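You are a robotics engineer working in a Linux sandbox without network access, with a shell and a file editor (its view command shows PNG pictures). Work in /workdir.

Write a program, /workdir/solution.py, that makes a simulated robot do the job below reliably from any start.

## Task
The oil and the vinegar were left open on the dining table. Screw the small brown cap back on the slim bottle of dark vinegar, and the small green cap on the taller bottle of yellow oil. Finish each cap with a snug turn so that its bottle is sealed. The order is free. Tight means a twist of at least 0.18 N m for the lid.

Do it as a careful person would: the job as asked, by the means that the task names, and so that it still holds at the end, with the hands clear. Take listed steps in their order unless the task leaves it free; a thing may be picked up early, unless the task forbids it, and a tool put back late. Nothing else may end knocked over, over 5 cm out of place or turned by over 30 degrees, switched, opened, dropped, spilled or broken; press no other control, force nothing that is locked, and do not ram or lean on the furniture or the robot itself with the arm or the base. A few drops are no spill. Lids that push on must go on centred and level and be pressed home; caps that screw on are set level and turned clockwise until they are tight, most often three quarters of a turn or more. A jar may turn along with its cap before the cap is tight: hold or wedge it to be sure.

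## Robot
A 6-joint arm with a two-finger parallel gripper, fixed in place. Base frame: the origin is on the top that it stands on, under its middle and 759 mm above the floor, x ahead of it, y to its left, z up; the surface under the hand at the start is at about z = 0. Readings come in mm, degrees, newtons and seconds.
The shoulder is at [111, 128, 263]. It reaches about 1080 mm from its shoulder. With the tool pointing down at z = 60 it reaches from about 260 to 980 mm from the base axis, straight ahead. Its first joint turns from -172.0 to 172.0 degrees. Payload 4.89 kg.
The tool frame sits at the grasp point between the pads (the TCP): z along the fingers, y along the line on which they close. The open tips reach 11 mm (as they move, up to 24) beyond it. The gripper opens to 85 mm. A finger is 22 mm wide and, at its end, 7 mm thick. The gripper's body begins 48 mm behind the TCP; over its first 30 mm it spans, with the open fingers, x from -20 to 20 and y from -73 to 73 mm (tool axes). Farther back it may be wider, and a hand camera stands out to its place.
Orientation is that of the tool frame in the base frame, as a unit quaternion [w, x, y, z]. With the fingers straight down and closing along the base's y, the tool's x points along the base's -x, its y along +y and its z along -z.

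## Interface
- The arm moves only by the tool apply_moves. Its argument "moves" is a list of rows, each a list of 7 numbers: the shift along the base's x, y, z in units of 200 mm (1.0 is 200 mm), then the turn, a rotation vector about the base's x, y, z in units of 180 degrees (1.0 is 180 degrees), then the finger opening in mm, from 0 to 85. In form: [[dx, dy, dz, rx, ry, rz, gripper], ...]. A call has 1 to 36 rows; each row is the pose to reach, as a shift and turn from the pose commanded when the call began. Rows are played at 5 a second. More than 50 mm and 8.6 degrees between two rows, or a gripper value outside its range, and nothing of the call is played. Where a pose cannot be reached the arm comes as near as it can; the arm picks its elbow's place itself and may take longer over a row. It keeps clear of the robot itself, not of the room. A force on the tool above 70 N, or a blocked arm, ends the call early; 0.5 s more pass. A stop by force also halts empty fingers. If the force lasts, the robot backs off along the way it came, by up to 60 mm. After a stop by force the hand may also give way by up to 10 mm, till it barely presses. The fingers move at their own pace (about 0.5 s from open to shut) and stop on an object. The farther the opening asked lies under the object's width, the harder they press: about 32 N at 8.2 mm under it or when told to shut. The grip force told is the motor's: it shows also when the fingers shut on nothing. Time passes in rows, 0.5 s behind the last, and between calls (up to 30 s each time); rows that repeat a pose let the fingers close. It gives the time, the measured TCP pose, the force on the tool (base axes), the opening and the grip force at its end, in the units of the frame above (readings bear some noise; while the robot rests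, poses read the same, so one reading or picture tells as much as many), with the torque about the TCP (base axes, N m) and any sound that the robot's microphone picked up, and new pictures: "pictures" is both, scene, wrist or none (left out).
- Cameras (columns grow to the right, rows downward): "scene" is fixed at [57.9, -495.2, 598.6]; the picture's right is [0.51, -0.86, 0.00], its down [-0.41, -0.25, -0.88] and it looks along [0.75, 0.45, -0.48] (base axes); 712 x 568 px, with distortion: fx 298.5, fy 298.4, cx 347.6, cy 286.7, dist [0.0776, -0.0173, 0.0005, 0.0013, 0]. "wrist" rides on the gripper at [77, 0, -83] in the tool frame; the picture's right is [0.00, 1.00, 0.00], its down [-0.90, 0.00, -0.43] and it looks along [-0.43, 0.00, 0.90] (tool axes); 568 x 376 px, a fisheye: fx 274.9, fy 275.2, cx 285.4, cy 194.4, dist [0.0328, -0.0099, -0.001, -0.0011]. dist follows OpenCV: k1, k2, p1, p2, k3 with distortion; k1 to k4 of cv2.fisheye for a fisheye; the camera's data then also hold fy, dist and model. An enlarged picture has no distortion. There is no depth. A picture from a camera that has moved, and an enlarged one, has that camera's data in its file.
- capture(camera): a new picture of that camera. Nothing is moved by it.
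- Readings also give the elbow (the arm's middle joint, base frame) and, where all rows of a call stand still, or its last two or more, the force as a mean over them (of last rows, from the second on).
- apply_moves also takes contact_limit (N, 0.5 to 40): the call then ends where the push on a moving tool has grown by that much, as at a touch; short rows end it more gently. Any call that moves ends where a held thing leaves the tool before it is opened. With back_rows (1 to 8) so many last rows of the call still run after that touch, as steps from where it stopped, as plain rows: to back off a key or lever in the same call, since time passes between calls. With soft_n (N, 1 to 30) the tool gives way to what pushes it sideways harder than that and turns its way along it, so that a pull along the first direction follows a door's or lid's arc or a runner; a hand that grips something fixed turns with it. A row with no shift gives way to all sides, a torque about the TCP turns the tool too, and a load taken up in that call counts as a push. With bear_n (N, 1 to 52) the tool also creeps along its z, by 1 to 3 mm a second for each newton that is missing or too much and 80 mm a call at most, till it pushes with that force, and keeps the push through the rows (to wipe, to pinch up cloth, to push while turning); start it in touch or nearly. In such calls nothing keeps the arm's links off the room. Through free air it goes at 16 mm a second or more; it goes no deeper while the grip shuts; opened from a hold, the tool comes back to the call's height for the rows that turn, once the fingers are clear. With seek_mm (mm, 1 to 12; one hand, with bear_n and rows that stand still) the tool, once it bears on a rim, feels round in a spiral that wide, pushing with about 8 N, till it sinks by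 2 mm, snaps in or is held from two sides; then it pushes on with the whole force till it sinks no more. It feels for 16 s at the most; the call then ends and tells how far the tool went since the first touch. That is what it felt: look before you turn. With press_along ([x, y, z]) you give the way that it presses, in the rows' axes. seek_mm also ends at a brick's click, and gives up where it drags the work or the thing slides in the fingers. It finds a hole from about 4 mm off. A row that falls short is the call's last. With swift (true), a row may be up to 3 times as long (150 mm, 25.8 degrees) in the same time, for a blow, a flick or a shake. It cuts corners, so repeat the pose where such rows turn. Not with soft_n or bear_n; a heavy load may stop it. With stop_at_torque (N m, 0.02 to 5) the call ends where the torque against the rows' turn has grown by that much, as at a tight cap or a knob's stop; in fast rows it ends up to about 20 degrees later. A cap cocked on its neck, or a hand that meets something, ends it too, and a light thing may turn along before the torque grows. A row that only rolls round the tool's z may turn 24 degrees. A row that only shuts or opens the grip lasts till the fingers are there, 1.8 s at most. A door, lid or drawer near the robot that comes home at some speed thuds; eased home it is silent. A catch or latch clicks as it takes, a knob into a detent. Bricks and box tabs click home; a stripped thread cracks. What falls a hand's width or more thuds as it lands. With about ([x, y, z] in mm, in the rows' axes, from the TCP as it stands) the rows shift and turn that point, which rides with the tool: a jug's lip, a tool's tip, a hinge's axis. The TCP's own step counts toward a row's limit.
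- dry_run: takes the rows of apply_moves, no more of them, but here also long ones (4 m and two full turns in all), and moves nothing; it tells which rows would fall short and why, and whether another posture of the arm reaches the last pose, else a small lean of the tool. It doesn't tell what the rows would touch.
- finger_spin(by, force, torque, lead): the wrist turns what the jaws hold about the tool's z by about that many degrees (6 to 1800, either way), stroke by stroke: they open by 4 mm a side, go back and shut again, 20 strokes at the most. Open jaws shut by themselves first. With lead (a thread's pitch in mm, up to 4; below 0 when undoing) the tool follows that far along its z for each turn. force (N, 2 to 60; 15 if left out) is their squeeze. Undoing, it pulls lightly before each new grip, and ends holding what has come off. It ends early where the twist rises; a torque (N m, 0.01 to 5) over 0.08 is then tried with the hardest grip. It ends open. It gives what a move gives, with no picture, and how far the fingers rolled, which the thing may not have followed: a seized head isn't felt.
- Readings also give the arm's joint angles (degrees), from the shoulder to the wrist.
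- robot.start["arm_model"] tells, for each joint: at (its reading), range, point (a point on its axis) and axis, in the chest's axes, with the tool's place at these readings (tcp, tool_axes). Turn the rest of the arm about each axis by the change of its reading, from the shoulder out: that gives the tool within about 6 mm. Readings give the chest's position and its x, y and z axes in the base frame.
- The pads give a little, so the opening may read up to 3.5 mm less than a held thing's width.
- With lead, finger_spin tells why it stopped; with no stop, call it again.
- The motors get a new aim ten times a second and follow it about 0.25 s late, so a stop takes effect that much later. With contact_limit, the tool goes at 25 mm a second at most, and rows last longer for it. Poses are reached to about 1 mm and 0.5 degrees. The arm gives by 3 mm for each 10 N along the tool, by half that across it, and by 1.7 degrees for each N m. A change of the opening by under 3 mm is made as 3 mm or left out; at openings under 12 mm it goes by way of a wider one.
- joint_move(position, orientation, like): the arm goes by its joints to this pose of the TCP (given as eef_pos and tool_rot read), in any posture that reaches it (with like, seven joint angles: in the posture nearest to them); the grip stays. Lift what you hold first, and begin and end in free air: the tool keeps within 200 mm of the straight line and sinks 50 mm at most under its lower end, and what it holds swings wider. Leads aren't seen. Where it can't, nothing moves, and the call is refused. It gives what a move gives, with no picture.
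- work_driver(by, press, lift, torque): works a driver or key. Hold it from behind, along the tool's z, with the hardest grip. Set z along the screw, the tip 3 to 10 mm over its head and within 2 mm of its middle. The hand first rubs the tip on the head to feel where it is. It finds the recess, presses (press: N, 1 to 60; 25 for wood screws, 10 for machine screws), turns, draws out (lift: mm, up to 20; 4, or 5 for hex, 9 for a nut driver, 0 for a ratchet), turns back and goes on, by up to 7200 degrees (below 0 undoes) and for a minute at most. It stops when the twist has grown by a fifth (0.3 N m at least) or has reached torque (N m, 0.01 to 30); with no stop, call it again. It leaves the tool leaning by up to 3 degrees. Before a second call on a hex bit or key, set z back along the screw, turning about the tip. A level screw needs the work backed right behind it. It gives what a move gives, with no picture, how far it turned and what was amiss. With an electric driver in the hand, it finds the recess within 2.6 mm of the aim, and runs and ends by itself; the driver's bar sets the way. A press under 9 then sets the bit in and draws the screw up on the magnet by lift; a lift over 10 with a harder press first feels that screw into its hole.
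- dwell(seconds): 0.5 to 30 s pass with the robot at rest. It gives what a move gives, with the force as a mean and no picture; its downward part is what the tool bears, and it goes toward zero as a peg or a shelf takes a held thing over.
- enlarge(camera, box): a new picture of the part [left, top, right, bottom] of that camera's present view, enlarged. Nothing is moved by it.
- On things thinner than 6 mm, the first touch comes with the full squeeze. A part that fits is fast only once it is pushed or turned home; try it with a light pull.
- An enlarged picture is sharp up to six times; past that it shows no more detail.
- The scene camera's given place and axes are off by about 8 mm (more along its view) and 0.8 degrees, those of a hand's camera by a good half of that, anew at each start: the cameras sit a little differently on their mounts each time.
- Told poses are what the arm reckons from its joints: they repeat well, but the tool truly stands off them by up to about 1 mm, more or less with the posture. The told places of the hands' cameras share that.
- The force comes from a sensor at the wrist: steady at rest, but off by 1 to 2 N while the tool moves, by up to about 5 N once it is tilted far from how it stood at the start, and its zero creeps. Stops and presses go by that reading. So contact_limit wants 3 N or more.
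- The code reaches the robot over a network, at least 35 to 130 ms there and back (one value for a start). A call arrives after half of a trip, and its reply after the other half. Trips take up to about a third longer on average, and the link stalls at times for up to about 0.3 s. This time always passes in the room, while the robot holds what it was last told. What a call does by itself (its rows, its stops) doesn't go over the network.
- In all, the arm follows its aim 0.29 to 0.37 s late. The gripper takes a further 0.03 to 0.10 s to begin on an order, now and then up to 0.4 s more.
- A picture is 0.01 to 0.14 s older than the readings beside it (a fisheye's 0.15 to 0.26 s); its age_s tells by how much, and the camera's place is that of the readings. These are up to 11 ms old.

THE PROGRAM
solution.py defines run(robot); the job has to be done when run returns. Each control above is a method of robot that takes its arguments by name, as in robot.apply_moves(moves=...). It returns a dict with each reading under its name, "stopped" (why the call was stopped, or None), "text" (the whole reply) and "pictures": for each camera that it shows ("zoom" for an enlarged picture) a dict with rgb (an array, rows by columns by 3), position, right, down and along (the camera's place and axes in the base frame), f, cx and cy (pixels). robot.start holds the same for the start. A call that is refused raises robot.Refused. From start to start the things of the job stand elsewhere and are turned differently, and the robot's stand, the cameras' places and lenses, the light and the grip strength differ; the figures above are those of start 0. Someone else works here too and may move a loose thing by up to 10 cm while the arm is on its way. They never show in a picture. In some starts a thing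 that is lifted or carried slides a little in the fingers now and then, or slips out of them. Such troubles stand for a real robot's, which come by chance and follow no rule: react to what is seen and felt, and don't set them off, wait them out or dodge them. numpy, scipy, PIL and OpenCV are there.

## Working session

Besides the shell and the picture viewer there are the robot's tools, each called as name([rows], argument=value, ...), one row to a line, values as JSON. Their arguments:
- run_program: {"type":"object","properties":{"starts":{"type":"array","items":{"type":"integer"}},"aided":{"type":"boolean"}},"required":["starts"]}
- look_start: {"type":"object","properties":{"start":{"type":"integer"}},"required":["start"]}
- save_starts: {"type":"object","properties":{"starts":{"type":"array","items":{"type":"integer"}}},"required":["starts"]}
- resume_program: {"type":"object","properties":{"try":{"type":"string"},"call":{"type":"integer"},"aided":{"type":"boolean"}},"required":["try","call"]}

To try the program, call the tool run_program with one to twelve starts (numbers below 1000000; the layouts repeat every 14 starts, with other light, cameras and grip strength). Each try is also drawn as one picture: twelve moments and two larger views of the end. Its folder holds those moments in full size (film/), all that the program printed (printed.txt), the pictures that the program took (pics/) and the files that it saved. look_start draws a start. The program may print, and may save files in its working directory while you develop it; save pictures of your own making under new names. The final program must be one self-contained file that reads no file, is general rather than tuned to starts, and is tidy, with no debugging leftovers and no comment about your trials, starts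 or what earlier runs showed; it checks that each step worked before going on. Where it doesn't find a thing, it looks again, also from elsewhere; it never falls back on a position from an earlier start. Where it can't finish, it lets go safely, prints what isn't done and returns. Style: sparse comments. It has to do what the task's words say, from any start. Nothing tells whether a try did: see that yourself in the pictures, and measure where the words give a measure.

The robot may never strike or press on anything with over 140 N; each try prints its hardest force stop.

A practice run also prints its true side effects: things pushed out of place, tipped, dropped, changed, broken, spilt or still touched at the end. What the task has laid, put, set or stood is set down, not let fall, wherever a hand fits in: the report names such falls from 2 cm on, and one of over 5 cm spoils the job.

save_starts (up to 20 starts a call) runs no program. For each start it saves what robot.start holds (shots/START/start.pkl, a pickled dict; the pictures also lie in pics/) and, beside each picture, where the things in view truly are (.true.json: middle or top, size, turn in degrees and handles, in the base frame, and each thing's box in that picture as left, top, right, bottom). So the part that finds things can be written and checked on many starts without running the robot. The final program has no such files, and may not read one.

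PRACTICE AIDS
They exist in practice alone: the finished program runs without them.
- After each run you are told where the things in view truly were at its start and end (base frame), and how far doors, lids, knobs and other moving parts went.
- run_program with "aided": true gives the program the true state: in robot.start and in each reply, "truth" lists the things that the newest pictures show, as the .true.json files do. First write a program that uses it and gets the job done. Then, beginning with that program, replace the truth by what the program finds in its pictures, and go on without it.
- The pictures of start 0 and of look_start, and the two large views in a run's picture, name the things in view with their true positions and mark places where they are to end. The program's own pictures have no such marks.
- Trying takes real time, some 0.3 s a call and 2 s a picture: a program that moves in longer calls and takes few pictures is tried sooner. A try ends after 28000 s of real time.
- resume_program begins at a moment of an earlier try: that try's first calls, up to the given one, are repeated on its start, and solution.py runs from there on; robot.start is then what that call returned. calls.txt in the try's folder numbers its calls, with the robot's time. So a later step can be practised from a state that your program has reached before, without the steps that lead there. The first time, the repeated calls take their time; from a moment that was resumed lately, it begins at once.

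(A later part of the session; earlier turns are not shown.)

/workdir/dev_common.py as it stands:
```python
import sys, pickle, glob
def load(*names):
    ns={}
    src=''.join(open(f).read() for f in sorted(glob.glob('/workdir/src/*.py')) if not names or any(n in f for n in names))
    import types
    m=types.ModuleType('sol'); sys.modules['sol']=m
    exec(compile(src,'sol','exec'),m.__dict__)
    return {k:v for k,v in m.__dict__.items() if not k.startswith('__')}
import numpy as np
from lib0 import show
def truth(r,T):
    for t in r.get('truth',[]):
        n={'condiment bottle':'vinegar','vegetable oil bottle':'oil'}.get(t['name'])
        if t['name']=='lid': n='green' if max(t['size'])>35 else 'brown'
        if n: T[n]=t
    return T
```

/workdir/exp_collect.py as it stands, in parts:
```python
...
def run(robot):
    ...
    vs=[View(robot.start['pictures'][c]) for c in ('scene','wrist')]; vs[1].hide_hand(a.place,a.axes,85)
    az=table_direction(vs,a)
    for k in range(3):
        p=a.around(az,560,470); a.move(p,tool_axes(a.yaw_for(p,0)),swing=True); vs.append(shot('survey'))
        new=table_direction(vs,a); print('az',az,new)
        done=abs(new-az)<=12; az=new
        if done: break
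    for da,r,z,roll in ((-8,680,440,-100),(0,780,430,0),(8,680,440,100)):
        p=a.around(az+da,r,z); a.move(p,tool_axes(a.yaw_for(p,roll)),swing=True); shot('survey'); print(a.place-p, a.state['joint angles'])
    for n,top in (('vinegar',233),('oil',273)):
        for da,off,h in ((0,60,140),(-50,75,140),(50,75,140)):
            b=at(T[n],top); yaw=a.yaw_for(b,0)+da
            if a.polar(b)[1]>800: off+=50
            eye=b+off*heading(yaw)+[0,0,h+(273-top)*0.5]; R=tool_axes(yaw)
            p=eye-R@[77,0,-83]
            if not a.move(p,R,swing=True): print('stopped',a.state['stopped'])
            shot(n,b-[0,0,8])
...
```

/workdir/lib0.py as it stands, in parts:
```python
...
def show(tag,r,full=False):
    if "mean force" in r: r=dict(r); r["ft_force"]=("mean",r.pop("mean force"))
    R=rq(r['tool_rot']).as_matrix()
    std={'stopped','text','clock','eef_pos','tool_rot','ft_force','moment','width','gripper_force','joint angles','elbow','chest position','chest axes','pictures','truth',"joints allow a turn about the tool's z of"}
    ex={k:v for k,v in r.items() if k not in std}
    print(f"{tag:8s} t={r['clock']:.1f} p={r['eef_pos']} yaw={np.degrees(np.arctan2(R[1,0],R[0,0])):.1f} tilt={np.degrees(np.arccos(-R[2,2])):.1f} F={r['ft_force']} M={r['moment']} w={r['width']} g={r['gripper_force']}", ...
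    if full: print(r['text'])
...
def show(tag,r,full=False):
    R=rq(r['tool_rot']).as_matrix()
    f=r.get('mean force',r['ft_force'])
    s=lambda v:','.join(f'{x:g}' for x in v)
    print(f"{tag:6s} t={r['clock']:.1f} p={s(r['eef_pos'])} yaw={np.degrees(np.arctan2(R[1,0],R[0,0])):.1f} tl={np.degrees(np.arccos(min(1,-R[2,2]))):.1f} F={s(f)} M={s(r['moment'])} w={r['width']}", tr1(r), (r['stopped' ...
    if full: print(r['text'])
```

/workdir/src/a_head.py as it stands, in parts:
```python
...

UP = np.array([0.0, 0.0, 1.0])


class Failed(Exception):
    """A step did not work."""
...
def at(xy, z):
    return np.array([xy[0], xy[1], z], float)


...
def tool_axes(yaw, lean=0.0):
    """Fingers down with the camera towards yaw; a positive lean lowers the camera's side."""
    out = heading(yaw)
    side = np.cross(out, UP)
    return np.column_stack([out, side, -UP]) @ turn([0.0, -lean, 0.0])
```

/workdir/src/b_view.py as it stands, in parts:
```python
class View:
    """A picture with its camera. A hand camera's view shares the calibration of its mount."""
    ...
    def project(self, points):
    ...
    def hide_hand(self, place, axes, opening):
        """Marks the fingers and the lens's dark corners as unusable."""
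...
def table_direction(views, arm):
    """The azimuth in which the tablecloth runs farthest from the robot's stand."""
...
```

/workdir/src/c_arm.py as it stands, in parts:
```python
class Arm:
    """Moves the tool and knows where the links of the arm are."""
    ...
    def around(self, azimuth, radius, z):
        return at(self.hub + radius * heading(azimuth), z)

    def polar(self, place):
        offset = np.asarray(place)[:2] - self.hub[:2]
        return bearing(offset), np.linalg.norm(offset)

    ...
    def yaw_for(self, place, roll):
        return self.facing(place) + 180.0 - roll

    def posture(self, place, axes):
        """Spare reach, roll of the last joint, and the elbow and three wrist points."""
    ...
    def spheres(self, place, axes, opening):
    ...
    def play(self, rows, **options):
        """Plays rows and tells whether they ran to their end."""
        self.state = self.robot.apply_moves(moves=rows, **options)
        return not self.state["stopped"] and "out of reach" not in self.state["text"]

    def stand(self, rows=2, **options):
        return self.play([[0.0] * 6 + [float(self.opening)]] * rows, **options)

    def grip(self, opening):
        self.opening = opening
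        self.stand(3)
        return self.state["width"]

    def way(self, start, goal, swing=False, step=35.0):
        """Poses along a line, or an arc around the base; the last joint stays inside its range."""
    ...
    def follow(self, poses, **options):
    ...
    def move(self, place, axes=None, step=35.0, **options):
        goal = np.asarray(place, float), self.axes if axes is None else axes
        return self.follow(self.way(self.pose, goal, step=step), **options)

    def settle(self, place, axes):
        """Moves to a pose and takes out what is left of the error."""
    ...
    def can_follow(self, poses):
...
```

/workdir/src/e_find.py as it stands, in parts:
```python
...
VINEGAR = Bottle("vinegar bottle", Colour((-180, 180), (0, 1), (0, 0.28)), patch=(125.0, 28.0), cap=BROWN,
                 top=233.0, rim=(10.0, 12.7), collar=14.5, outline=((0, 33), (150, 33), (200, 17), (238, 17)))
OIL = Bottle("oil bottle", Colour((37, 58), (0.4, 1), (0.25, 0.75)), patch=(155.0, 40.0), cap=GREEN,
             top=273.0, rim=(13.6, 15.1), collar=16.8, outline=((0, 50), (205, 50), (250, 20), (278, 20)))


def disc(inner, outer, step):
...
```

View /workdir/v/a.png

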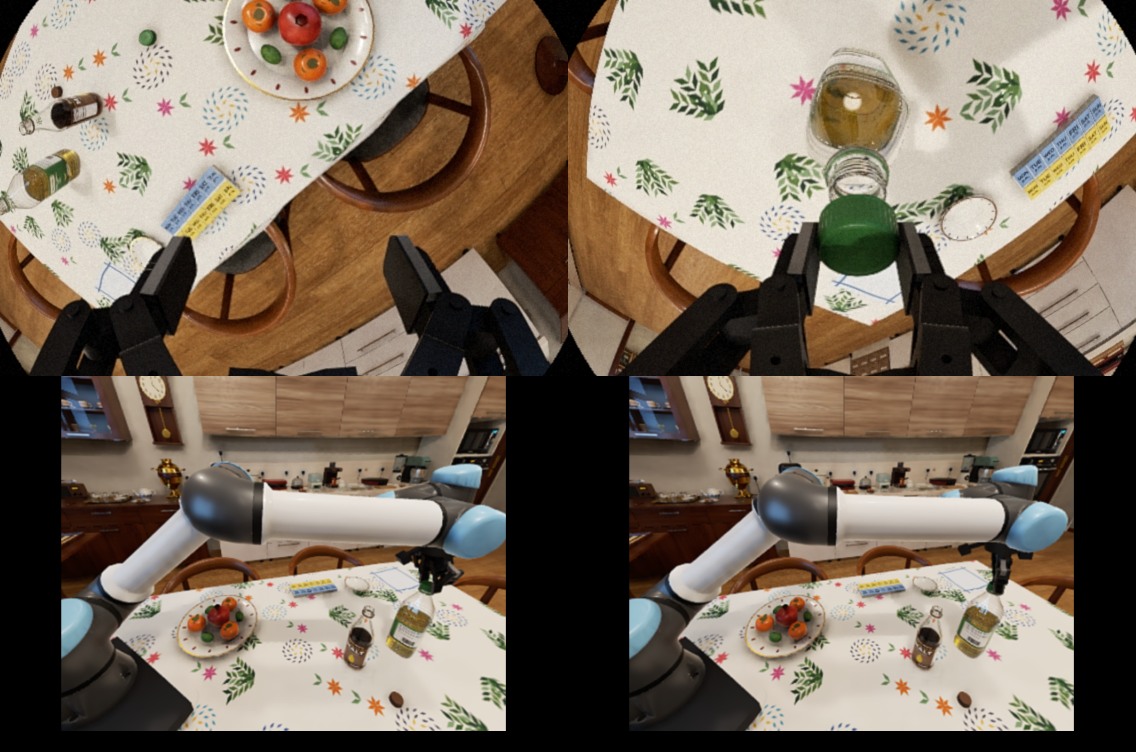

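```bash
cd /workdir && python3 - <<'E'
s=open('src/c_arm.py').read()
s=s.rstrip('\n')+'''

    def travel(self, place, axes):
        """Goes to a pose above the bottles, round the camera's mast if that is in the way."""
        goal = np.asarray(place, float), axes
        if self.place[2] < SAFE_Z - 5 and not self.move(at(self.place, SAFE_Z)):
            raise Failed("the arm could not rise")
        for detour in (None, (760, 430), (620, 350), (450, 560), (330, 450)):
            stops = [self.pose, goal]
            if detour:
                corners = [self.around(self.polar(end[0])[0], *detour) for end in stops]
                roll = np.clip(self.posture(*goal)[1], -150, 150)
                stops[1:1] = [(corner, tool_axes(self.yaw_for(corner, roll))) for corner in corners]
            poses = [pose for leg in zip(stops, stops[1:]) for pose in self.way(*leg, swing=True)]
            if self.can_follow(poses) and self.follow(poses):
                return
            if self.state.get("stopped"):
                raise Failed("the arm was stopped on its way")
        raise Failed("the arm found no way")
'''
open('src/c_arm.py','w').write(s)
s=open('src/a_head.py').read()
s=s.replace('UP = np.array([0.0, 0.0, 1.0])\n','UP = np.array([0.0, 0.0, 1.0])\nSAFE_Z = 335.0\n')
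open('src/a_head.py','w').write(s)
E
cat > src/f_plan.py <<'E'


class Planner:
    """Chooses poses of the hand that the arm reaches and that keep clear of the bottles."""

    SPARE = 10.0

    def __init__(self, arm, places):
        self.arm = arm
        self.places = places

    def clearance(self, place, axes, opening, skip=None):
        centres, radii = self.arm.spheres(place, axes, opening)
        gap = np.inf
        for bottle in BOTTLES:
            if bottle is not skip and bottle in self.places:
                heights = np.linspace(0, bottle.outline[-1][0], 20)
                widths = np.interp(heights, *zip(*bottle.outline))
                across = np.linalg.norm(centres[:, :2] - self.places[bottle], axis=1)[:, None] - widths
                gap = min(gap, (np.hypot(np.maximum(across, 0), centres[:, 2:] - heights).min(1) - radii).min())
        return gap

    def reaches(self, place, axes):
        spare, roll, _ = self.arm.posture(place, axes)
        return spare >= self.SPARE and abs(roll) <= self.arm.ROLL_LIMIT

    def axes(self, place, roll, lean):
        return tool_axes(self.arm.yaw_for(place, roll), lean)

    @staticmethod
    def above(place, axes, z=SAFE_Z):
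        """The place at height z on the line along the fingers."""
        return place + axes[:, 2] * (z - place[2]) / axes[2, 2]

    def least_lean(self, bottle):
        """The smallest lean with which the hand can hold a cap over this bottle."""
        place = at(self.places[bottle], max(bottle.top + HOLD + HOVER, SAFE_Z) + 5)
        for lean in range(0, 41, 2):
            if self.reaches(place, self.axes(place, 0, lean)):
                return lean
        raise Failed(f"the {bottle.name} is out of reach")

    def picks(self, place, opening, least):
        """Tool axes for coming down on a place, the best first."""
        options = []
        for lean in range(least, max(least + 1, 27), 5):
            for roll in range(-160, 161, 10):
                axes = self.axes(place, roll, lean)
                line = np.linspace(place, self.above(place, axes), 9)
                if self.reaches(line[0], axes) and self.reaches(line[-1], axes):
                    gap = min(self.clearance(point, axes, opening) for point in line)
                    if gap > 8:
                        options.append((min(gap, 40) - 0.8 * lean - 0.02 * abs(roll), axes))
        return [axes for _, axes in sorted(options, key=lambda option: -option[0])]

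    def stroke(self, bottle, place):
        """Lean, first roll and last roll of the longest free turn of the hand round a cap."""
        rolls = np.arange(-160, 161, 5)
        options = []
        for lean in range(0, 31, 3):
            poses = [self.axes(place, roll, lean) for roll in rolls]
            free = [self.reaches(place + 8 * UP, axes) and self.clearance(place, axes, 50, bottle) > 8
                    for axes in poses]
            for run, in ndimage.find_objects(ndimage.label(free)[0]):
                first, last = rolls[run.start], rolls[run.stop - 1]
                options.append((min(last - first, 100) - 3 * lean, lean, first, last))
        if not options or max(options)[3] - max(options)[2] < 25:
            raise Failed(f"no room to turn the {bottle.cap.name}")
        return max(options)[1:]
E
python3 - <<'E'
s=open('/workdir/src/e_find.py').read()
s=s.replace("outline=((0, 50), (205, 50), (250, 20), (278, 20)))\n","outline=((0, 50), (205, 50), (250, 20), (278, 20)))\nBOTTLES = (VINEGAR, OIL)\n")
open('/workdir/src/e_find.py','w').write(s)
s=open('/workdir/src/a_head.py').read()
s=s.replace("SAFE_Z = 335.0\n","SAFE_Z = 335.0  # height of the TCP at which a held cap passes over both bottles\nHOLD = 27.5  # height of the TCP over the lower edge of a held cap\nHOVER = 30.0  # gap between a held cap and the neck while both are measured\n")
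open('/workdir/src/a_head.py','w').write(s)
E
cat > t_plan.py <<'E'
from dev_common import *
globals().update(load())
import json,time
class R: pass
caps={}
for f in sorted(glob.glob('runs/009_start*/data.pkl')):
    D=pickle.load(open(f,'rb')); caps[int(f.split('start')[1][:2])%14]=D[-1]['truth']
for s,T in caps.items():
    r=R(); r.start=pickle.load(open(f'shots/{s}/start.pkl','rb')); a=Arm(r)
    P=Planner(a,{VINEGAR:np.array(T['vinegar'][:2]),OIL:np.array(T['oil'][:2])})
    for b,n in ((VINEGAR,'brown'),(OIL,'green')):
        t=time.time()
        L=P.least_lean(b); p=at(T[n],HOLD); o=P.picks(p,56,L); ax=o[0]
        gap=min(P.clearance(q,ax,56) for q in np.linspace(p,P.above(p,ax),9))
        print(s,n,'r',round(a.polar(P.places[b])[1]),'least',L,'n',len(o),'lean',np.degrees(np.arccos(-ax[2,2])).round(),'roll',a.posture(p,ax)[1].round(),'gap',round(gap),P.stroke(b,at(P.places[b],b.top+16)),round(time.time()-t,1))
E
python3 t_plan.py
```

```text
0 brown r 693 least 0 n 112 lean 0.0 roll -80.0 gap 38 (0, np.int64(-160), np.int64(160)) 0.7
0 green r 880 least 6 n 163 lean 6.0 roll -0.0 gap 150 (6, np.int64(-70), np.int64(55)) 0.6
1 brown r 794 least 0 n 21 lean 25.0 roll -10.0 gap 40 (0, np.int64(-160), np.int64(160)) 0.5
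1 green r 768 least 0 n 167 lean 0.0 roll 0.0 gap 66 (0, np.int64(-160), np.int64(160)) 0.8
2 brown r 588 least 0 n 86 lean 5.0 roll -0.0 gap 147 (0, np.int64(-160), np.int64(160)) 0.5
2 green r 796 least 0 n 164 lean 0.0 roll 10.0 gap 40 (0, np.int64(-160), np.int64(160)) 0.7
3 brown r 593 least 0 n 58 lean 5.0 roll -91.0 gap 41 (0, np.int64(-160), np.int64(160)) 0.5
3 green r 844 least 0 n 136 lean 0.0 roll 30.0 gap 39 (0, np.int64(-160), np.int64(160)) 0.7
4 brown r 565 least 0 n 175 lean 0.0 roll 0.0 gap 83 (0, np.int64(-160), np.int64(160)) 0.8
4 green r 884 least 8 n 54 lean 13.0 roll 22.0 gap 37 (6, np.int64(-65), np.int64(50)) 0.5
5 brown r 604 least 0 n 166 lean 0.0 roll -0.0 gap 82 (0, np.int64(-160), np.int64(160)) 0.8
5 green r 886 least 8 n 50 lean 18.0 roll -11.0 gap 40 (6, np.int64(-60), np.int64(45)) 0.5
6 brown r 809 least 0 n 44 lean 5.0 roll -10.0 gap 41 (0, np.int64(-160), np.int64(160)) 0.5
6 green r 878 least 6 n 163 lean 6.0 roll -0.0 gap 153 (3, np.int64(-55), np.int64(40)) 0.7
```

```bash
cd /workdir && cat > solution.py <<'E'
import sys; sys.path.insert(0,'/workdir')
from dev_common import *
globals().update(load())
import io, contextlib
def run(robot):
    a=Arm(robot); data=[]; T={}; log=open('log.txt','w')
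    def L(tag):
        with contextlib.redirect_stdout(log): show(tag,a.state)
    def note(r):
        old={k:v['centre'] for k,v in T.items()}; truth(r,T)
        for k in old:
            if np.linalg.norm(np.subtract(old[k],T[k]['centre'])[:2])>8 and k!=held[0]: print('MOVED',k,old[k],T[k]['centre'],T[k]['tilt'],a.state.get('clock'),a.place)
    held=[None]
    def shot(tag,zoom=None,size=70):
        a.stand(1); r=robot.capture(camera='wrist'); note(r)
        d=dict(tag=tag,pic=r['pictures']['wrist'],place=a.place,axes=a.axes,opening=a.state['width'],zooms=[])
        v=View(d['pic']); v.hide_hand(a.place,a.axes,a.state['width'])
        for z in zoom or []:
            c=v.project(z); h=v.focal[0]*size/2/np.linalg.norm(z-v.place)
            d['zooms'].append(robot.enlarge(camera='wrist',box=[int(x) for x in (max(c[0]-h,0),max(c[1]-h,0),c[0]+h,min(c[1]+h,375))])['pictures']['zoom'])
        d['truth']=dict(T); data.append(d); pickle.dump(data,open('data.pkl','wb')); return v
    note(robot.start)
    vs=[View(robot.start['pictures'][c]) for c in ('scene','wrist')]; vs[1].hide_hand(a.place,a.axes,85)
    az=table_direction(vs,a)
    for k in range(3):
        p=a.around(az,560,470); a.travel(p,tool_axes(a.yaw_for(p,0))); vs.append(shot('survey'))
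        new=table_direction(vs,a)
        done=abs(new-az)<=12; az=new
        if done: break
    for da,r,z,roll in ((-8,680,440,-100),(0,780,430,0),(8,680,440,100)):
        p=a.around(az+da,r,z); a.travel(p,tool_axes(a.yaw_for(p,roll))); shot('survey')
    for da,r in ((-15,700),(15,700),(0,500),(-25,500),(25,500)):
        if len(T)<4: p=a.around(az+da,r,340); a.travel(p,tool_axes(a.yaw_for(p,0))); shot('extra')
    places={}; P=Planner(a,places)
    def upd(): places.update({VINEGAR:np.array(T['vinegar']['centre'][:2]),OIL:np.array(T['oil']['centre'][:2])})
    for b,n,bn in ((VINEGAR,'brown','vinegar'),(OIL,'green','oil')):
        for k in range(4):
            upd(); c=T[n]['centre']; p=at(c,HOLD); a.opening=2*b.cap.radius+22
            R=P.picks(p,a.opening,P.least_lean(b))[0]
            a.travel(P.above(p,R),R); shot('top '+n)
            if T[n]['centre']!=c: continue
            a.move(P.above(p,R,140),R); shot('low '+n,[at(c,9)],90)
            if T[n]['centre']==c: break
            a.move(P.above(p,R),R)
        a.move(P.above(p,R,50),R); a.settle(p,R); shot('open '+n,[at(c,9)])
        a.grip(0); L('grip'); held[0]=n; shot('shut '+n,[at(c,9)])
        G=(at(c,9)-a.place)@a.axes; lean=np.degrees(np.arccos(min(1,-R[2,2])))
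        def inhand(tag):
            print(tag,n,((np.array(T[n]['centre'])-a.place)@a.axes-G).round(1),'tilt',T[n]['tilt'],'w',a.state['width'],a.state['stopped'] or '')
        ok=a.move(P.above(p,R),R); shot('up '+n,[a.place+a.axes@G]); inhand('up')
        if not ok or a.state['width']<20: print(a.state['text'][-400:]); shot('lost'); held[0]=None; a.grip(60); continue
        try:
          for k in range(3):
            upd(); q=at(places[b],b.top+HOLD+HOVER); R=P.axes(q,0,lean); c=T[bn]['centre']
            a.travel(at(q,max(q[2],SAFE_Z)),R); shot('over '+n)
            if T[bn]['centre']==c: break
        except Failed as e:
            print(e,a.state['text'][-400:]); shot('lost'); inhand('lost'); held[0]=None; a.grip(60); continue
        a.settle(q,R); shot('hover '+n,[a.place+a.axes@G,at(q,b.top-8)]); inhand('hover')
        q=q+at(places[b]-T[n]['centre'][:2],0)
        for off in ((0,0),(-1,0),(0,1),(1,0),(0,-1),(-1,1),(1,1),(1,-1),(-1,-1),(2,0),(0,2),(-2,0),(0,-2)):
            p=q+at(off,8-HOVER); a.settle(p,R)
            a.move(p-22*UP,step=4,contact_limit=3); L('touch')
            if a.place[2]<p[2]-16: break
            a.move(at(a.place,p[2]))
        print('peck',off,(a.place-q).round(1)); shot('seated '+n,[a.place+a.axes@G]); inhand('seated')
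        down=dict(press_along=[0,0,-1],soft_n=1)
        a.stand(4,bear_n=8,**down); L('bear')
        a.grip(2*b.cap.radius+12); L('open'); held[0]=None
        q=at(a.place,b.top+15); lean,first,last=P.stroke(b,q); total=0
        def twist(deg,step,press,**kw):
            m=int(np.ceil(abs(deg)/step)); r0=a.state['joint angles'][-1]
            rows=[[0,0,0,0,0,-deg*k/m/180,0] for k in range(1,m+1)]
            ok=a.play(rows+rows[-1:]*2,bear_n=press,**down,**kw); L('twist'); return ok,a.state['joint angles'][-1]-r0
        for stroke in range(8):
            p=q-total/90*UP
            a.settle(p,P.axes(p,first,lean)); shot('on '+n,[at(q,b.top)]) if stroke==0 else 0; a.grip(0); L('grip')
            a.stand(4,bear_n=18,**down); L('bear'); left=last-first-15; ok=True
            while left>5 and ok and total<400:
                ok,d=twist(min(left,100),6,18,stop_at_torque=0.1); left-=d; total+=d
            if not ok:
                a.stand(8,bear_n=30,**down); L('bear'); ms=[]
                for k in range(7):
                    twist(3,1.5,30); ms.append(a.state['moment'][2])
                    if ms[-1]>0.28: break
                print('tight',round(total),ms)
            a.stand(8,bear_n=2,**down); L('unload'); a.grip(2*b.cap.radius+12); L('open'); q=at(a.place,q[2])
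            if not ok or total>=400: break
        a.move(a.place+45*UP); shot('done '+n,[at(q,b.top)])
    log.close()
E
```

```text
(no output)
```

run_program(starts=[21,22,23,24,25,26,27], aided=true)

```text
start 21: the program crashed; ended at 109 s after 94 calls; force stops 0; side effects: none; picture: runs/015_start21/film.png
truly, at the start (base frame, mm): condiment bottle middle [159.0, -757.0, 117.0], turned 21.0 degrees; vegetable oil bottle middle [251.0, -490.0, 137.0], turned -109.0 degrees; pomegranate middle [460.0, -400.0, 44.0], turned 110.0 degrees; persimmon middle [460.0, -319.0, 29.0], turned -98.0 degrees; persimmon middle [393.0, -439.0, 30.0], turned 139.0 degrees; persimmon middle [528.0, -439.0, 31.0], turned 90.0 degrees; feijoa middle [393.0, -361.0, 21.0], turned -120.0 degrees; feijoa middle [528.0, -361.0, 21.0], turned 120.0 degrees
truly, at the end (base frame, mm): condiment bottle middle [160.0, -756.0, 117.0], turned 22.0 degrees; vegetable oil bottle middle [251.0, -490.0, 137.0], turned -109.0 degrees; lid middle [160.0, -756.0, 228.0], turned 109.0 degrees; lid middle [230.0, -620.0, 9.0], turned 90.0 degrees
truly, parts that move: sunday evening lid turns from 0 (shut) to 85 (open) degrees: -0 at the start, -0 to -0 on the way, -0 at the end; saturday evening lid turns from 0 (shut) to 85 (open) degrees: -0 at the start, -0 to -0 on the way, -0 at the end
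up brown [-0.3 -0.   0.5] tilt 0 w 31.3 
hover brown [-0.6 -1.2  0.3] tilt 0 w 31.3 
peck (0, 1) [  0.2   1.1 -42. ]
seated brown [-1.4 -0.8 -0.2] tilt 0 w 31.3 
tight 253 [0.15, 0.21, 0.23, 0.15, 0.04, 0.28, 0.28]
Traceback (most recent call last):
  File "solution.py", line 40, in run
    a.travel(P.above(p,R),R); shot('top '+n)
    ~~~~~~~~^^^^^^^^^^^^^^^^
  File "sol", line 324, in travel
sol.Failed: the arm found no way

start 22: the program ran to its end; ended at 191 s after 155 calls; force stops 0; side effects: none; picture: runs/015_start22/film.png
truly, at the start (base frame, mm): condiment bottle middle [701.0, -189.0, 117.0], turned -151.0 degrees; vegetable oil bottle middle [929.0, -53.0, 137.0], turned 93.0 degrees
truly, at the end (base frame, mm): condiment bottle middle [702.0, -190.0, 117.0], turned -150.0 degrees; vegetable oil bottle middle [929.0, -53.0, 137.0], turned 92.0 degrees; lid middle [929.0, -53.0, 268.0], turned -64.0 degrees; lid middle [702.0, -190.0, 228.0], turned -160.0 degrees; monday evening lid middle [846.0, 146.0, 19.0], turned to -0.0 degrees (shut 0.0, open 85.0); medicine saucer middle [980.0, 150.0, 9.0], turned 180.0 degrees; tuesday evening lid middle [814.0, 146.0, 19.0], turned to -0.0 degrees (shut 0.0, open 85.0); wednesday evening lid middle [782.0, 146.0, 19.0], turned to -0.0 degrees (shut 0.0, open 85.0); monday morning lid middle [846.0, 193.0, 19.0], turned to -0.0 degrees (shut 0.0, open 85.0); thursday evening lid middle [750.0, 146.0, 19.0], turned to -0.0 degrees (shut 0.0, open 85.0); tuesday morning lid middle [814.0, 193.0, 19.0], turned to -0.0 degrees (shut 0.0, open 85.0); wednesday morning lid middle [782.0, 193.0, 19.0], turned to -0.0 degrees (shut 0.0, open 85.0); friday evening lid middle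 [718.0, 146.0, 19.0], turned to -0.0 degrees (shut 0.0, open 85.0); weekly pill box middle [750.0, 170.0, 9.0], turned 180.0 degrees; thursday morning lid middle [750.0, 193.0, 19.0], turned to -0.0 degrees (shut 0.0, open 85.0); saturday evening lid middle [686.0, 146.0, 19.0], turned to -0.0 degrees (shut 0.0, open 85.0)
truly, parts that move: saturday evening lid turns from 0 (shut) to 85 (open) degrees: -0 at the start, -0 to -0 on the way, -0 at the end; friday evening lid turns from 0 (shut) to 85 (open) degrees: -0 at the start, -0 to -0 on the way, -0 at the end; sunday evening lid turns from 0 (shut) to 85 (open) degrees: -0 at the start, -0 to -0 on the way, -0 at the end; thursday evening lid turns from 0 (shut) to 85 (open) degrees: -0 at the start, -0 to -0 on the way, -0 at the end; wednesday evening lid turns from 0 (shut) to 85 (open) degrees: -0 at the start, -0 to -0 on the way, -0 at the end; tuesday evening lid turns from 0 (shut) to 85 (open) degrees: -0 at the start, -0 to -0 on the way, -0 at the end; monday evening lid turns from 0 (shut) to 85 (open) degrees: -0 at the start, -0 to -0 on the way, -0 at the end; saturday morning lid turns from 0 (shut) to 85 (open) degrees: -0 at the start, -0 to -0 on the way, -0 at the end
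up brown [0.7 0.1 0.3] tilt 0 w 31.1 
hover brown [ 0.5 -0.1 -2.9] tilt 4 w 31.1 
peck (-1, 0) [ -1.2  -0.2 -44. ]
seated brown [ 0.4 -0.1 -3.2] tilt 1 w 31.1 
tight 251 [-0.02, 0.12, 0.09, 0.21, 0.21, 0.24, 0.07]
up green [-1.1  0.7 -0.3] tilt 0 w 36.3 
hover green [ 0.1  0.7 -0.3] tilt 0 w 35.9 
peck (0, 0) [ -0.5  -0.2 -41.6]
seated green [-0.5  1.  -1.2] tilt 0 w 35.9 
tight 251 [0.1, 0.14, 0.16, 0.22, 0.12, 0.06, 0.07]

start 23: the program ran to its end; ended at 173 s after 144 calls; force stops 0; side effects: none; picture: runs/015_start23/film.png
truly, at the start (base frame, mm): condiment bottle middle [163.0, 859.0, 117.0], turned 80.0 degrees; vegetable oil bottle middle [191.0, 673.0, 137.0], turned -30.0 degrees
truly, at the end (base frame, mm): condiment bottle middle [162.0, 858.0, 117.0], turned 83.0 degrees; vegetable oil bottle middle [191.0, 674.0, 137.0], turned -27.0 degrees; lid middle [191.0, 674.0, 268.0], turned -27.0 degrees; lid middle [162.0, 858.0, 228.0], turned 22.0 degrees; sunday evening lid middle [-96.0, 704.0, 19.0], turned to -0.0 degrees (shut 0.0, open 85.0); saturday evening lid middle [-96.0, 736.0, 19.0], turned to -0.0 degrees (shut 0.0, open 85.0); friday evening lid middle [-96.0, 768.0, 19.0], turned to -0.0 degrees (shut 0.0, open 85.0); persimmon middle [57.0, 389.0, 30.0], turned -41.0 degrees; thursday evening lid middle [-96.0, 800.0, 19.0], turned to -0.0 degrees (shut 0.0, open 85.0); feijoa middle [-10.0, 428.0, 21.0], turned 180.0 degrees
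truly, parts that move: tuesday evening lid turns from 0 (shut) to 85 (open) degrees: -0 at the start, -0 to -0 on the way, -0 at the end; wednesday evening lid turns from 0 (shut) to 85 (open) degrees: -0 at the start, -0 to -0 on the way, -0 at the end; monday evening lid turns from 0 (shut) to 85 (open) degrees: -0 at the start, -0 to -0 on the way, -0 at the end; thursday evening lid turns from 0 (shut) to 85 (open) degrees: -0 at the start, -0 to -0 on the way, -0 at the end; friday evening lid turns from 0 (shut) to 85 (open) degrees: -0 at the start, -0 to -0 on the way, -0 at the end; saturday evening lid turns from 0 (shut) to 85 (open) degrees: -0 at the start, -0 to -0 on the way, -0 at the end; sunday evening lid turns from 0 (shut) to 85 (open) degrees: -0 at the start, -0 to -0 on the way, -0 at the end; tuesday morning lid turns from 0 (shut) to 85 (open) degrees: -0 at the start, -0 to -0 on the way, -0 at the end
up brown [ 0.5  0.4 -2.4] tilt 0 w 30.9 
hover brown [-0.   0.2 -5.6] tilt 0 w 30.9 
peck (0, 0) [  0.7   0.2 -44.1]
seated brown [-0.4  0.7 -8.6] tilt 1 w 30.9 
tight 249 [0.04, 0.05, 0.1, 0.21, 0.29]
up green [-0.1  0.   0.3] tilt 0 w 36.3 
hover green [ 0.  -0.2 -0.9] tilt 0 w 36.3 
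peck (0, 0) [  0.2  -0.4 -42. ]
seated green [ 0.2 -0.  -1.3] tilt 0 w 36.3 
tight 251 [0.22, 0.26, 0.24, 0.05, 0.24, 0.25, 0.06]

start 24: the program ran to its end; ended at 199 s after 151 calls; force stops 0; side effects: none; picture: runs/015_start24/film.png
truly, at the start (base frame, mm): condiment bottle middle [807.0, -161.0, 117.0], turned -92.0 degrees; vegetable oil bottle middle [924.0, -145.0, 137.0], turned 16.0 degrees; pomegranate middle [350.0, 10.0, 44.0], turned -160.0 degrees; persimmon middle [389.0, -57.0, 30.0], turned -131.0 degrees; feijoa middle [428.0, 10.0, 21.0], turned 90.0 degrees; persimmon middle [389.0, 78.0, 31.0], turned -180.0 degrees
truly, at the end (base frame, mm): condiment bottle middle [807.0, -161.0, 117.0], turned -89.0 degrees; vegetable oil bottle middle [925.0, -146.0, 137.0], turned 15.0 degrees; lid middle [925.0, -146.0, 268.0], turned -64.0 degrees; lid middle [807.0, -161.0, 228.0], turned -68.0 degrees; monday evening lid middle [896.0, 96.0, 19.0], turned to -0.0 degrees (shut 0.0, open 85.0); tuesday evening lid middle [864.0, 96.0, 19.0], turned to -0.0 degrees (shut 0.0, open 85.0); wednesday evening lid middle [832.0, 96.0, 19.0], turned to -0.0 degrees (shut 0.0, open 85.0); thursday evening lid middle [800.0, 96.0, 19.0], turned to -0.0 degrees (shut 0.0, open 85.0); medicine saucer middle [1030.0, 100.0, 9.0], turned 180.0 degrees; friday evening lid middle [768.0, 96.0, 19.0], turned to -0.0 degrees (shut 0.0, open 85.0); monday morning lid middle [896.0, 143.0, 19.0], turned to -0.0 degrees (shut 0.0, open 85.0); tuesday morning lid middle [864.0, 143.0, 19.0], turned to -0.0 degrees (shut 0.0, open 85.0); wednesday morning lid middle [832.0, 143.0, 19.0], turned to -0.0 degrees (shut 0.0, open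 85.0); saturday evening lid middle [736.0, 96.0, 19.0], turned to -0.0 degrees (shut 0.0, open 85.0); weekly pill box middle [800.0, 120.0, 9.0], turned 180.0 degrees; thursday morning lid middle [800.0, 143.0, 19.0], turned to -0.0 degrees (shut 0.0, open 85.0)
truly, parts that move: thursday evening lid turns from 0 (shut) to 85 (open) degrees: -0 at the start, -0 to -0 on the way, -0 at the end; wednesday evening lid turns from 0 (shut) to 85 (open) degrees: -0 at the start, -0 to -0 on the way, -0 at the end; friday evening lid turns from 0 (shut) to 85 (open) degrees: -0 at the start, -0 to -0 on the way, -0 at the end; tuesday evening lid turns from 0 (shut) to 85 (open) degrees: -0 at the start, -0 to -0 on the way, -0 at the end; saturday evening lid turns from 0 (shut) to 85 (open) degrees: -0 at the start, -0 to -0 on the way, -0 at the end; monday evening lid turns from 0 (shut) to 85 (open) degrees: -0 at the start, -0 to -0 on the way, -0 at the end; sunday evening lid turns from 0 (shut) to 85 (open) degrees: -0 at the start, -0 to -0 on the way, -0 at the end; thursday morning lid turns from 0 (shut) to 85 (open) degrees: -0 at the start, -0 to -0 on the way, -0 at the end
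up brown [ 0.2 -0.6  0.2] tilt 0 w 31.5 
hover brown [ 0.2 -0.2 -0.2] tilt 0 w 31.5 
peck (0, 0) [  0.2   0.  -41.9]
seated brown [ 0.1 -0.6 -0.5] tilt 0 w 31.5 
tight 251 [0.23, 0.27, 0.25, 0.31]
up green [ 0.3 -0.2  0.3] tilt 0 w 36.4 
hover green [ 0.1  0.1 -0.4] tilt 0 w 36.4 
peck (0, 0) [  0.2  -0.3 -41.5]
seated green [-0.2  0.9 -0.8] tilt 0 w 36.4 
tight 253 [0.21, 0.24, 0.22, 0.04, 0.3]

start 25: the program crashed; ended at 123 s after 93 calls; force stops 0; side effects: none; picture: runs/015_start25/film.png
truly, at the start (base frame, mm): condiment bottle middle [109.0, 885.0, 117.0], turned -122.0 degrees; vegetable oil bottle middle [60.0, 780.0, 137.0], turned 171.0 degrees; persimmon middle [-78.0, 389.0, 31.0], turned -90.0 degrees
truly, at the end (base frame, mm): condiment bottle middle [109.0, 886.0, 117.0], turned -123.0 degrees; vegetable oil bottle middle [60.0, 780.0, 137.0], turned 171.0 degrees; lid middle [109.0, 886.0, 228.0], turned 20.0 degrees; monday evening lid middle [-96.0, 896.0, 19.0], turned to -0.0 degrees (shut 0.0, open 85.0); tuesday evening lid middle [-96.0, 864.0, 19.0], turned to -0.0 degrees (shut 0.0, open 85.0); wednesday evening lid middle [-96.0, 832.0, 19.0], turned to -0.0 degrees (shut 0.0, open 85.0); thursday evening lid middle [-96.0, 800.0, 19.0], turned to -0.0 degrees (shut 0.0, open 85.0); friday evening lid middle [-96.0, 768.0, 19.0], turned to -0.0 degrees (shut 0.0, open 85.0); monday morning lid middle [-143.0, 896.0, 19.0], turned to -0.0 degrees (shut 0.0, open 85.0); saturday evening lid middle [-96.0, 736.0, 19.0], turned to -0.0 degrees (shut 0.0, open 85.0); tuesday morning lid middle [-143.0, 864.0, 19.0], turned to -0.0 degrees (shut 0.0, open 85.0); wednesday morning lid middle [-143.0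, 832.0, 19.0], turned to -0.0 degrees (shut 0.0, open 85.0); weekly pill box middle [-120.0, 800.0, 9.0], turned -90.0 degrees; thursday morning lid middle [-143.0, 800.0, 19.0], turned to -0.0 degrees (shut 0.0, open 85.0); medicine saucer middle [-100.0, 1030.0, 9.0], turned -90.0 degrees; sunday evening lid middle [-96.0, 704.0, 19.0], turned to -0.0 degrees (shut 0.0, open 85.0)
truly, parts that move: monday evening lid turns from 0 (shut) to 85 (open) degrees: -0 at the start, -0 to -0 on the way, -0 at the end; tuesday evening lid turns from 0 (shut) to 85 (open) degrees: -0 at the start, -0 to -0 on the way, -0 at the end; wednesday evening lid turns from 0 (shut) to 85 (open) degrees: -0 at the start, -0 to -0 on the way, -0 at the end; thursday evening lid turns from 0 (shut) to 85 (open) degrees: -0 at the start, -0 to -0 on the way, -0 at the end; friday evening lid turns from 0 (shut) to 85 (open) degrees: -0 at the start, -0 to -0 on the way, -0 at the end; monday morning lid turns from 0 (shut) to 85 (open) degrees: -0 at the start, -0 to -0 on the way, -0 at the end; tuesday morning lid turns from 0 (shut) to 85 (open) degrees: -0 at the start, -0 to -0 on the way, -0 at the end; saturday evening lid turns from 0 (shut) to 85 (open) degrees: -0 at the start, -0 to -0 on the way, -0 at the end
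up brown [ 0.7 -1.4 -0.3] tilt 0 w 31.1 
hover brown [-0.5 -1.7 -0.5] tilt 0 w 31.1 
peck (0, 0) [ -0.1   0.2 -41.1]
seated brown [ 0.3 -1.7 -0.4] tilt 0 w 31.1 
tight 252 [0.14, 0.18, -0.02, 0.12, 0.16, 0.2, 0.31]
Traceback (most recent call last):
  File "solution.py", line 40, in run
    a.travel(P.above(p,R),R); shot('top '+n)
    ~~~~~~~~^^^^^^^^^^^^^^^^
  File "sol", line 312, in travel
sol.Failed: the arm could not rise

start 26: the program ran to its end; ended at 181 s after 144 calls; force stops 0; side effects: none; picture: runs/015_start26/film.png
truly, at the start (base frame, mm): condiment bottle middle [169.0, 780.0, 117.0], turned -68.0 degrees; vegetable oil bottle middle [47.0, 867.0, 137.0], turned -111.0 degrees
truly, at the end (base frame, mm): condiment bottle middle [170.0, 780.0, 117.0], turned -71.0 degrees; vegetable oil bottle middle [47.0, 867.0, 137.0], turned -112.0 degrees; lid middle [47.0, 867.0, 268.0], turned 24.0 degrees; lid middle [170.0, 780.0, 228.0], turned 10.0 degrees; tuesday evening lid middle [-96.0, 864.0, 19.0], turned to -0.0 degrees (shut 0.0, open 85.0); monday evening lid middle [-96.0, 896.0, 19.0], turned to -0.0 degrees (shut 0.0, open 85.0); wednesday evening lid middle [-96.0, 832.0, 19.0], turned to -0.0 degrees (shut 0.0, open 85.0); thursday evening lid middle [-96.0, 800.0, 19.0], turned to -0.0 degrees (shut 0.0, open 85.0); friday evening lid middle [-96.0, 768.0, 19.0], turned to -0.0 degrees (shut 0.0, open 85.0); tuesday morning lid middle [-143.0, 864.0, 19.0], turned to -0.0 degrees (shut 0.0, open 85.0); monday morning lid middle [-143.0, 896.0, 19.0], turned to -0.0 degrees (shut 0.0, open 85.0); wednesday morning lid middle [-143.0, 832.0, 19.0], turned to -0.0 degrees (shut 0.0, open 85.0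); saturday evening lid middle [-96.0, 736.0, 19.0], turned to -0.0 degrees (shut 0.0, open 85.0); weekly pill box middle [-120.0, 800.0, 9.0], turned -90.0 degrees; thursday morning lid middle [-143.0, 800.0, 19.0], turned to -0.0 degrees (shut 0.0, open 85.0); friday morning lid middle [-143.0, 768.0, 19.0], turned to -0.0 degrees (shut 0.0, open 85.0)
truly, parts that move: friday evening lid turns from 0 (shut) to 85 (open) degrees: -0 at the start, -0 to -0 on the way, -0 at the end; thursday evening lid turns from 0 (shut) to 85 (open) degrees: -0 at the start, -0 to -0 on the way, -0 at the end; saturday evening lid turns from 0 (shut) to 85 (open) degrees: -0 at the start, -0 to -0 on the way, -0 at the end; wednesday evening lid turns from 0 (shut) to 85 (open) degrees: -0 at the start, -0 to -0 on the way, -0 at the end; sunday evening lid turns from 0 (shut) to 85 (open) degrees: -0 at the start, -0 to -0 on the way, -0 at the end; tuesday evening lid turns from 0 (shut) to 85 (open) degrees: -0 at the start, -0 to -0 on the way, -0 at the end; friday morning lid turns from 0 (shut) to 85 (open) degrees: -0 at the start, -0 to -0 on the way, -0 at the end; thursday morning lid turns from 0 (shut) to 85 (open) degrees: -0 at the start, -0 to -0 on the way, -0 at the end
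up brown [-0.6  1.1 -1.1] tilt 1 w 31.4 
hover brown [ 0.3  1.6 -1.6] tilt 1 w 31.4 
peck (0, 0) [  0.4  -0.4 -42.1]
seated brown [ 0.5  1.2 -1.7] tilt 1 w 31.4 
tight 255 [0.1, 0.05, 0.19, 0.21, 0.18, 0.07, 0.21]
up green [ 0.4  0.4 -0.4] tilt 0 w 35.8 
hover green [ 0.1  0.5 -0.5] tilt 1 w 35.8 
peck (0, 0) [ -0.4  -0.2 -41.5]
seated green [-0.4  0.3 -0.6] tilt 0 w 35.8 
tight 250 [0.06, 0.27, 0.22, 0.04, 0.2, 0.13, 0.08]

start 27: the program ran to its end; ended at 190 s after 159 calls; force stops 0; side effects: none; picture: runs/015_start27/film.png
truly, at the start (base frame, mm): condiment bottle middle [242.0, -624.0, 117.0], turned 7.0 degrees; vegetable oil bottle middle [683.0, -600.0, 137.0], turned -26.0 degrees
truly, at the end (base frame, mm): condiment bottle middle [242.0, -624.0, 117.0], turned 5.0 degrees; vegetable oil bottle middle [683.0, -600.0, 137.0], turned -24.0 degrees; lid middle [683.0, -600.0, 268.0], turned -109.0 degrees; medicine saucer middle [870.0, -445.0, 9.0], turned 135.0 degrees; monday evening lid middle [773.0, -353.0, 19.0], turned to -0.0 degrees (shut 0.0, open 85.0); tuesday evening lid middle [750.0, -331.0, 19.0], turned to -0.0 degrees (shut 0.0, open 85.0); wednesday evening lid middle [727.0, -308.0, 19.0], turned to -0.0 degrees (shut 0.0, open 85.0); monday morning lid middle [806.0, -320.0, 19.0], turned to -0.0 degrees (shut 0.0, open 85.0); thursday evening lid middle [705.0, -285.0, 19.0], turned to -0.0 degrees (shut 0.0, open 85.0); tuesday morning lid middle [783.0, -297.0, 19.0], turned to -0.0 degrees (shut 0.0, open 85.0)
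truly, parts that move: sunday evening lid turns from 0 (shut) to 85 (open) degrees: -0 at the start, -0 to -0 on the way, -0 at the end; saturday evening lid turns from 0 (shut) to 85 (open) degrees: -0 at the start, -0 to -0 on the way, -0 at the end; friday evening lid turns from 0 (shut) to 85 (open) degrees: -0 at the start, -0 to -0 on the way, -0 at the end; sunday morning lid turns from 0 (shut) to 85 (open) degrees: -0 at the start, -0 to -0 on the way, -0 at the end; thursday evening lid turns from 0 (shut) to 85 (open) degrees: -0 at the start, -0 to -0 on the way, -0 at the end; monday evening lid turns from 0 (shut) to 85 (open) degrees: -0 at the start, -0 to -0 on the way, -0 at the end; tuesday evening lid turns from 0 (shut) to 85 (open) degrees: -0 at the start, -0 to -0 on the way, -0 at the end; wednesday evening lid turns from 0 (shut) to 85 (open) degrees: -0 at the start, -0 to -0 on the way, -0 at the end
up brown [-0.2  1.1 -0.2] tilt 1 w 30.8 
hover brown [-0.2  0.3 -0.7] tilt 0 w 30.8 
peck (0, 0) [ -0.2   1.  -41.8]
seated brown [-0.6  0.8 -0.6] tilt 0 w 30.8 
tight 255 [0.16, 0.15, 0.15, 0.21, 0.18, 0.06, 0.23]
up green [-0.   0.4 -0.1] tilt 0 w 36.0 
hover green [-0.5  0.9 -0.4] tilt 0 w 36.0 
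peck (0, 1) [ -0.1   0.8 -41.5]
seated green [-1.1  0.3 -0.4] tilt 0 w 36.0 
tight 251 [0.15, 0.15, 0.14, 0.05, 0.24, 0.26, 0.21]
```

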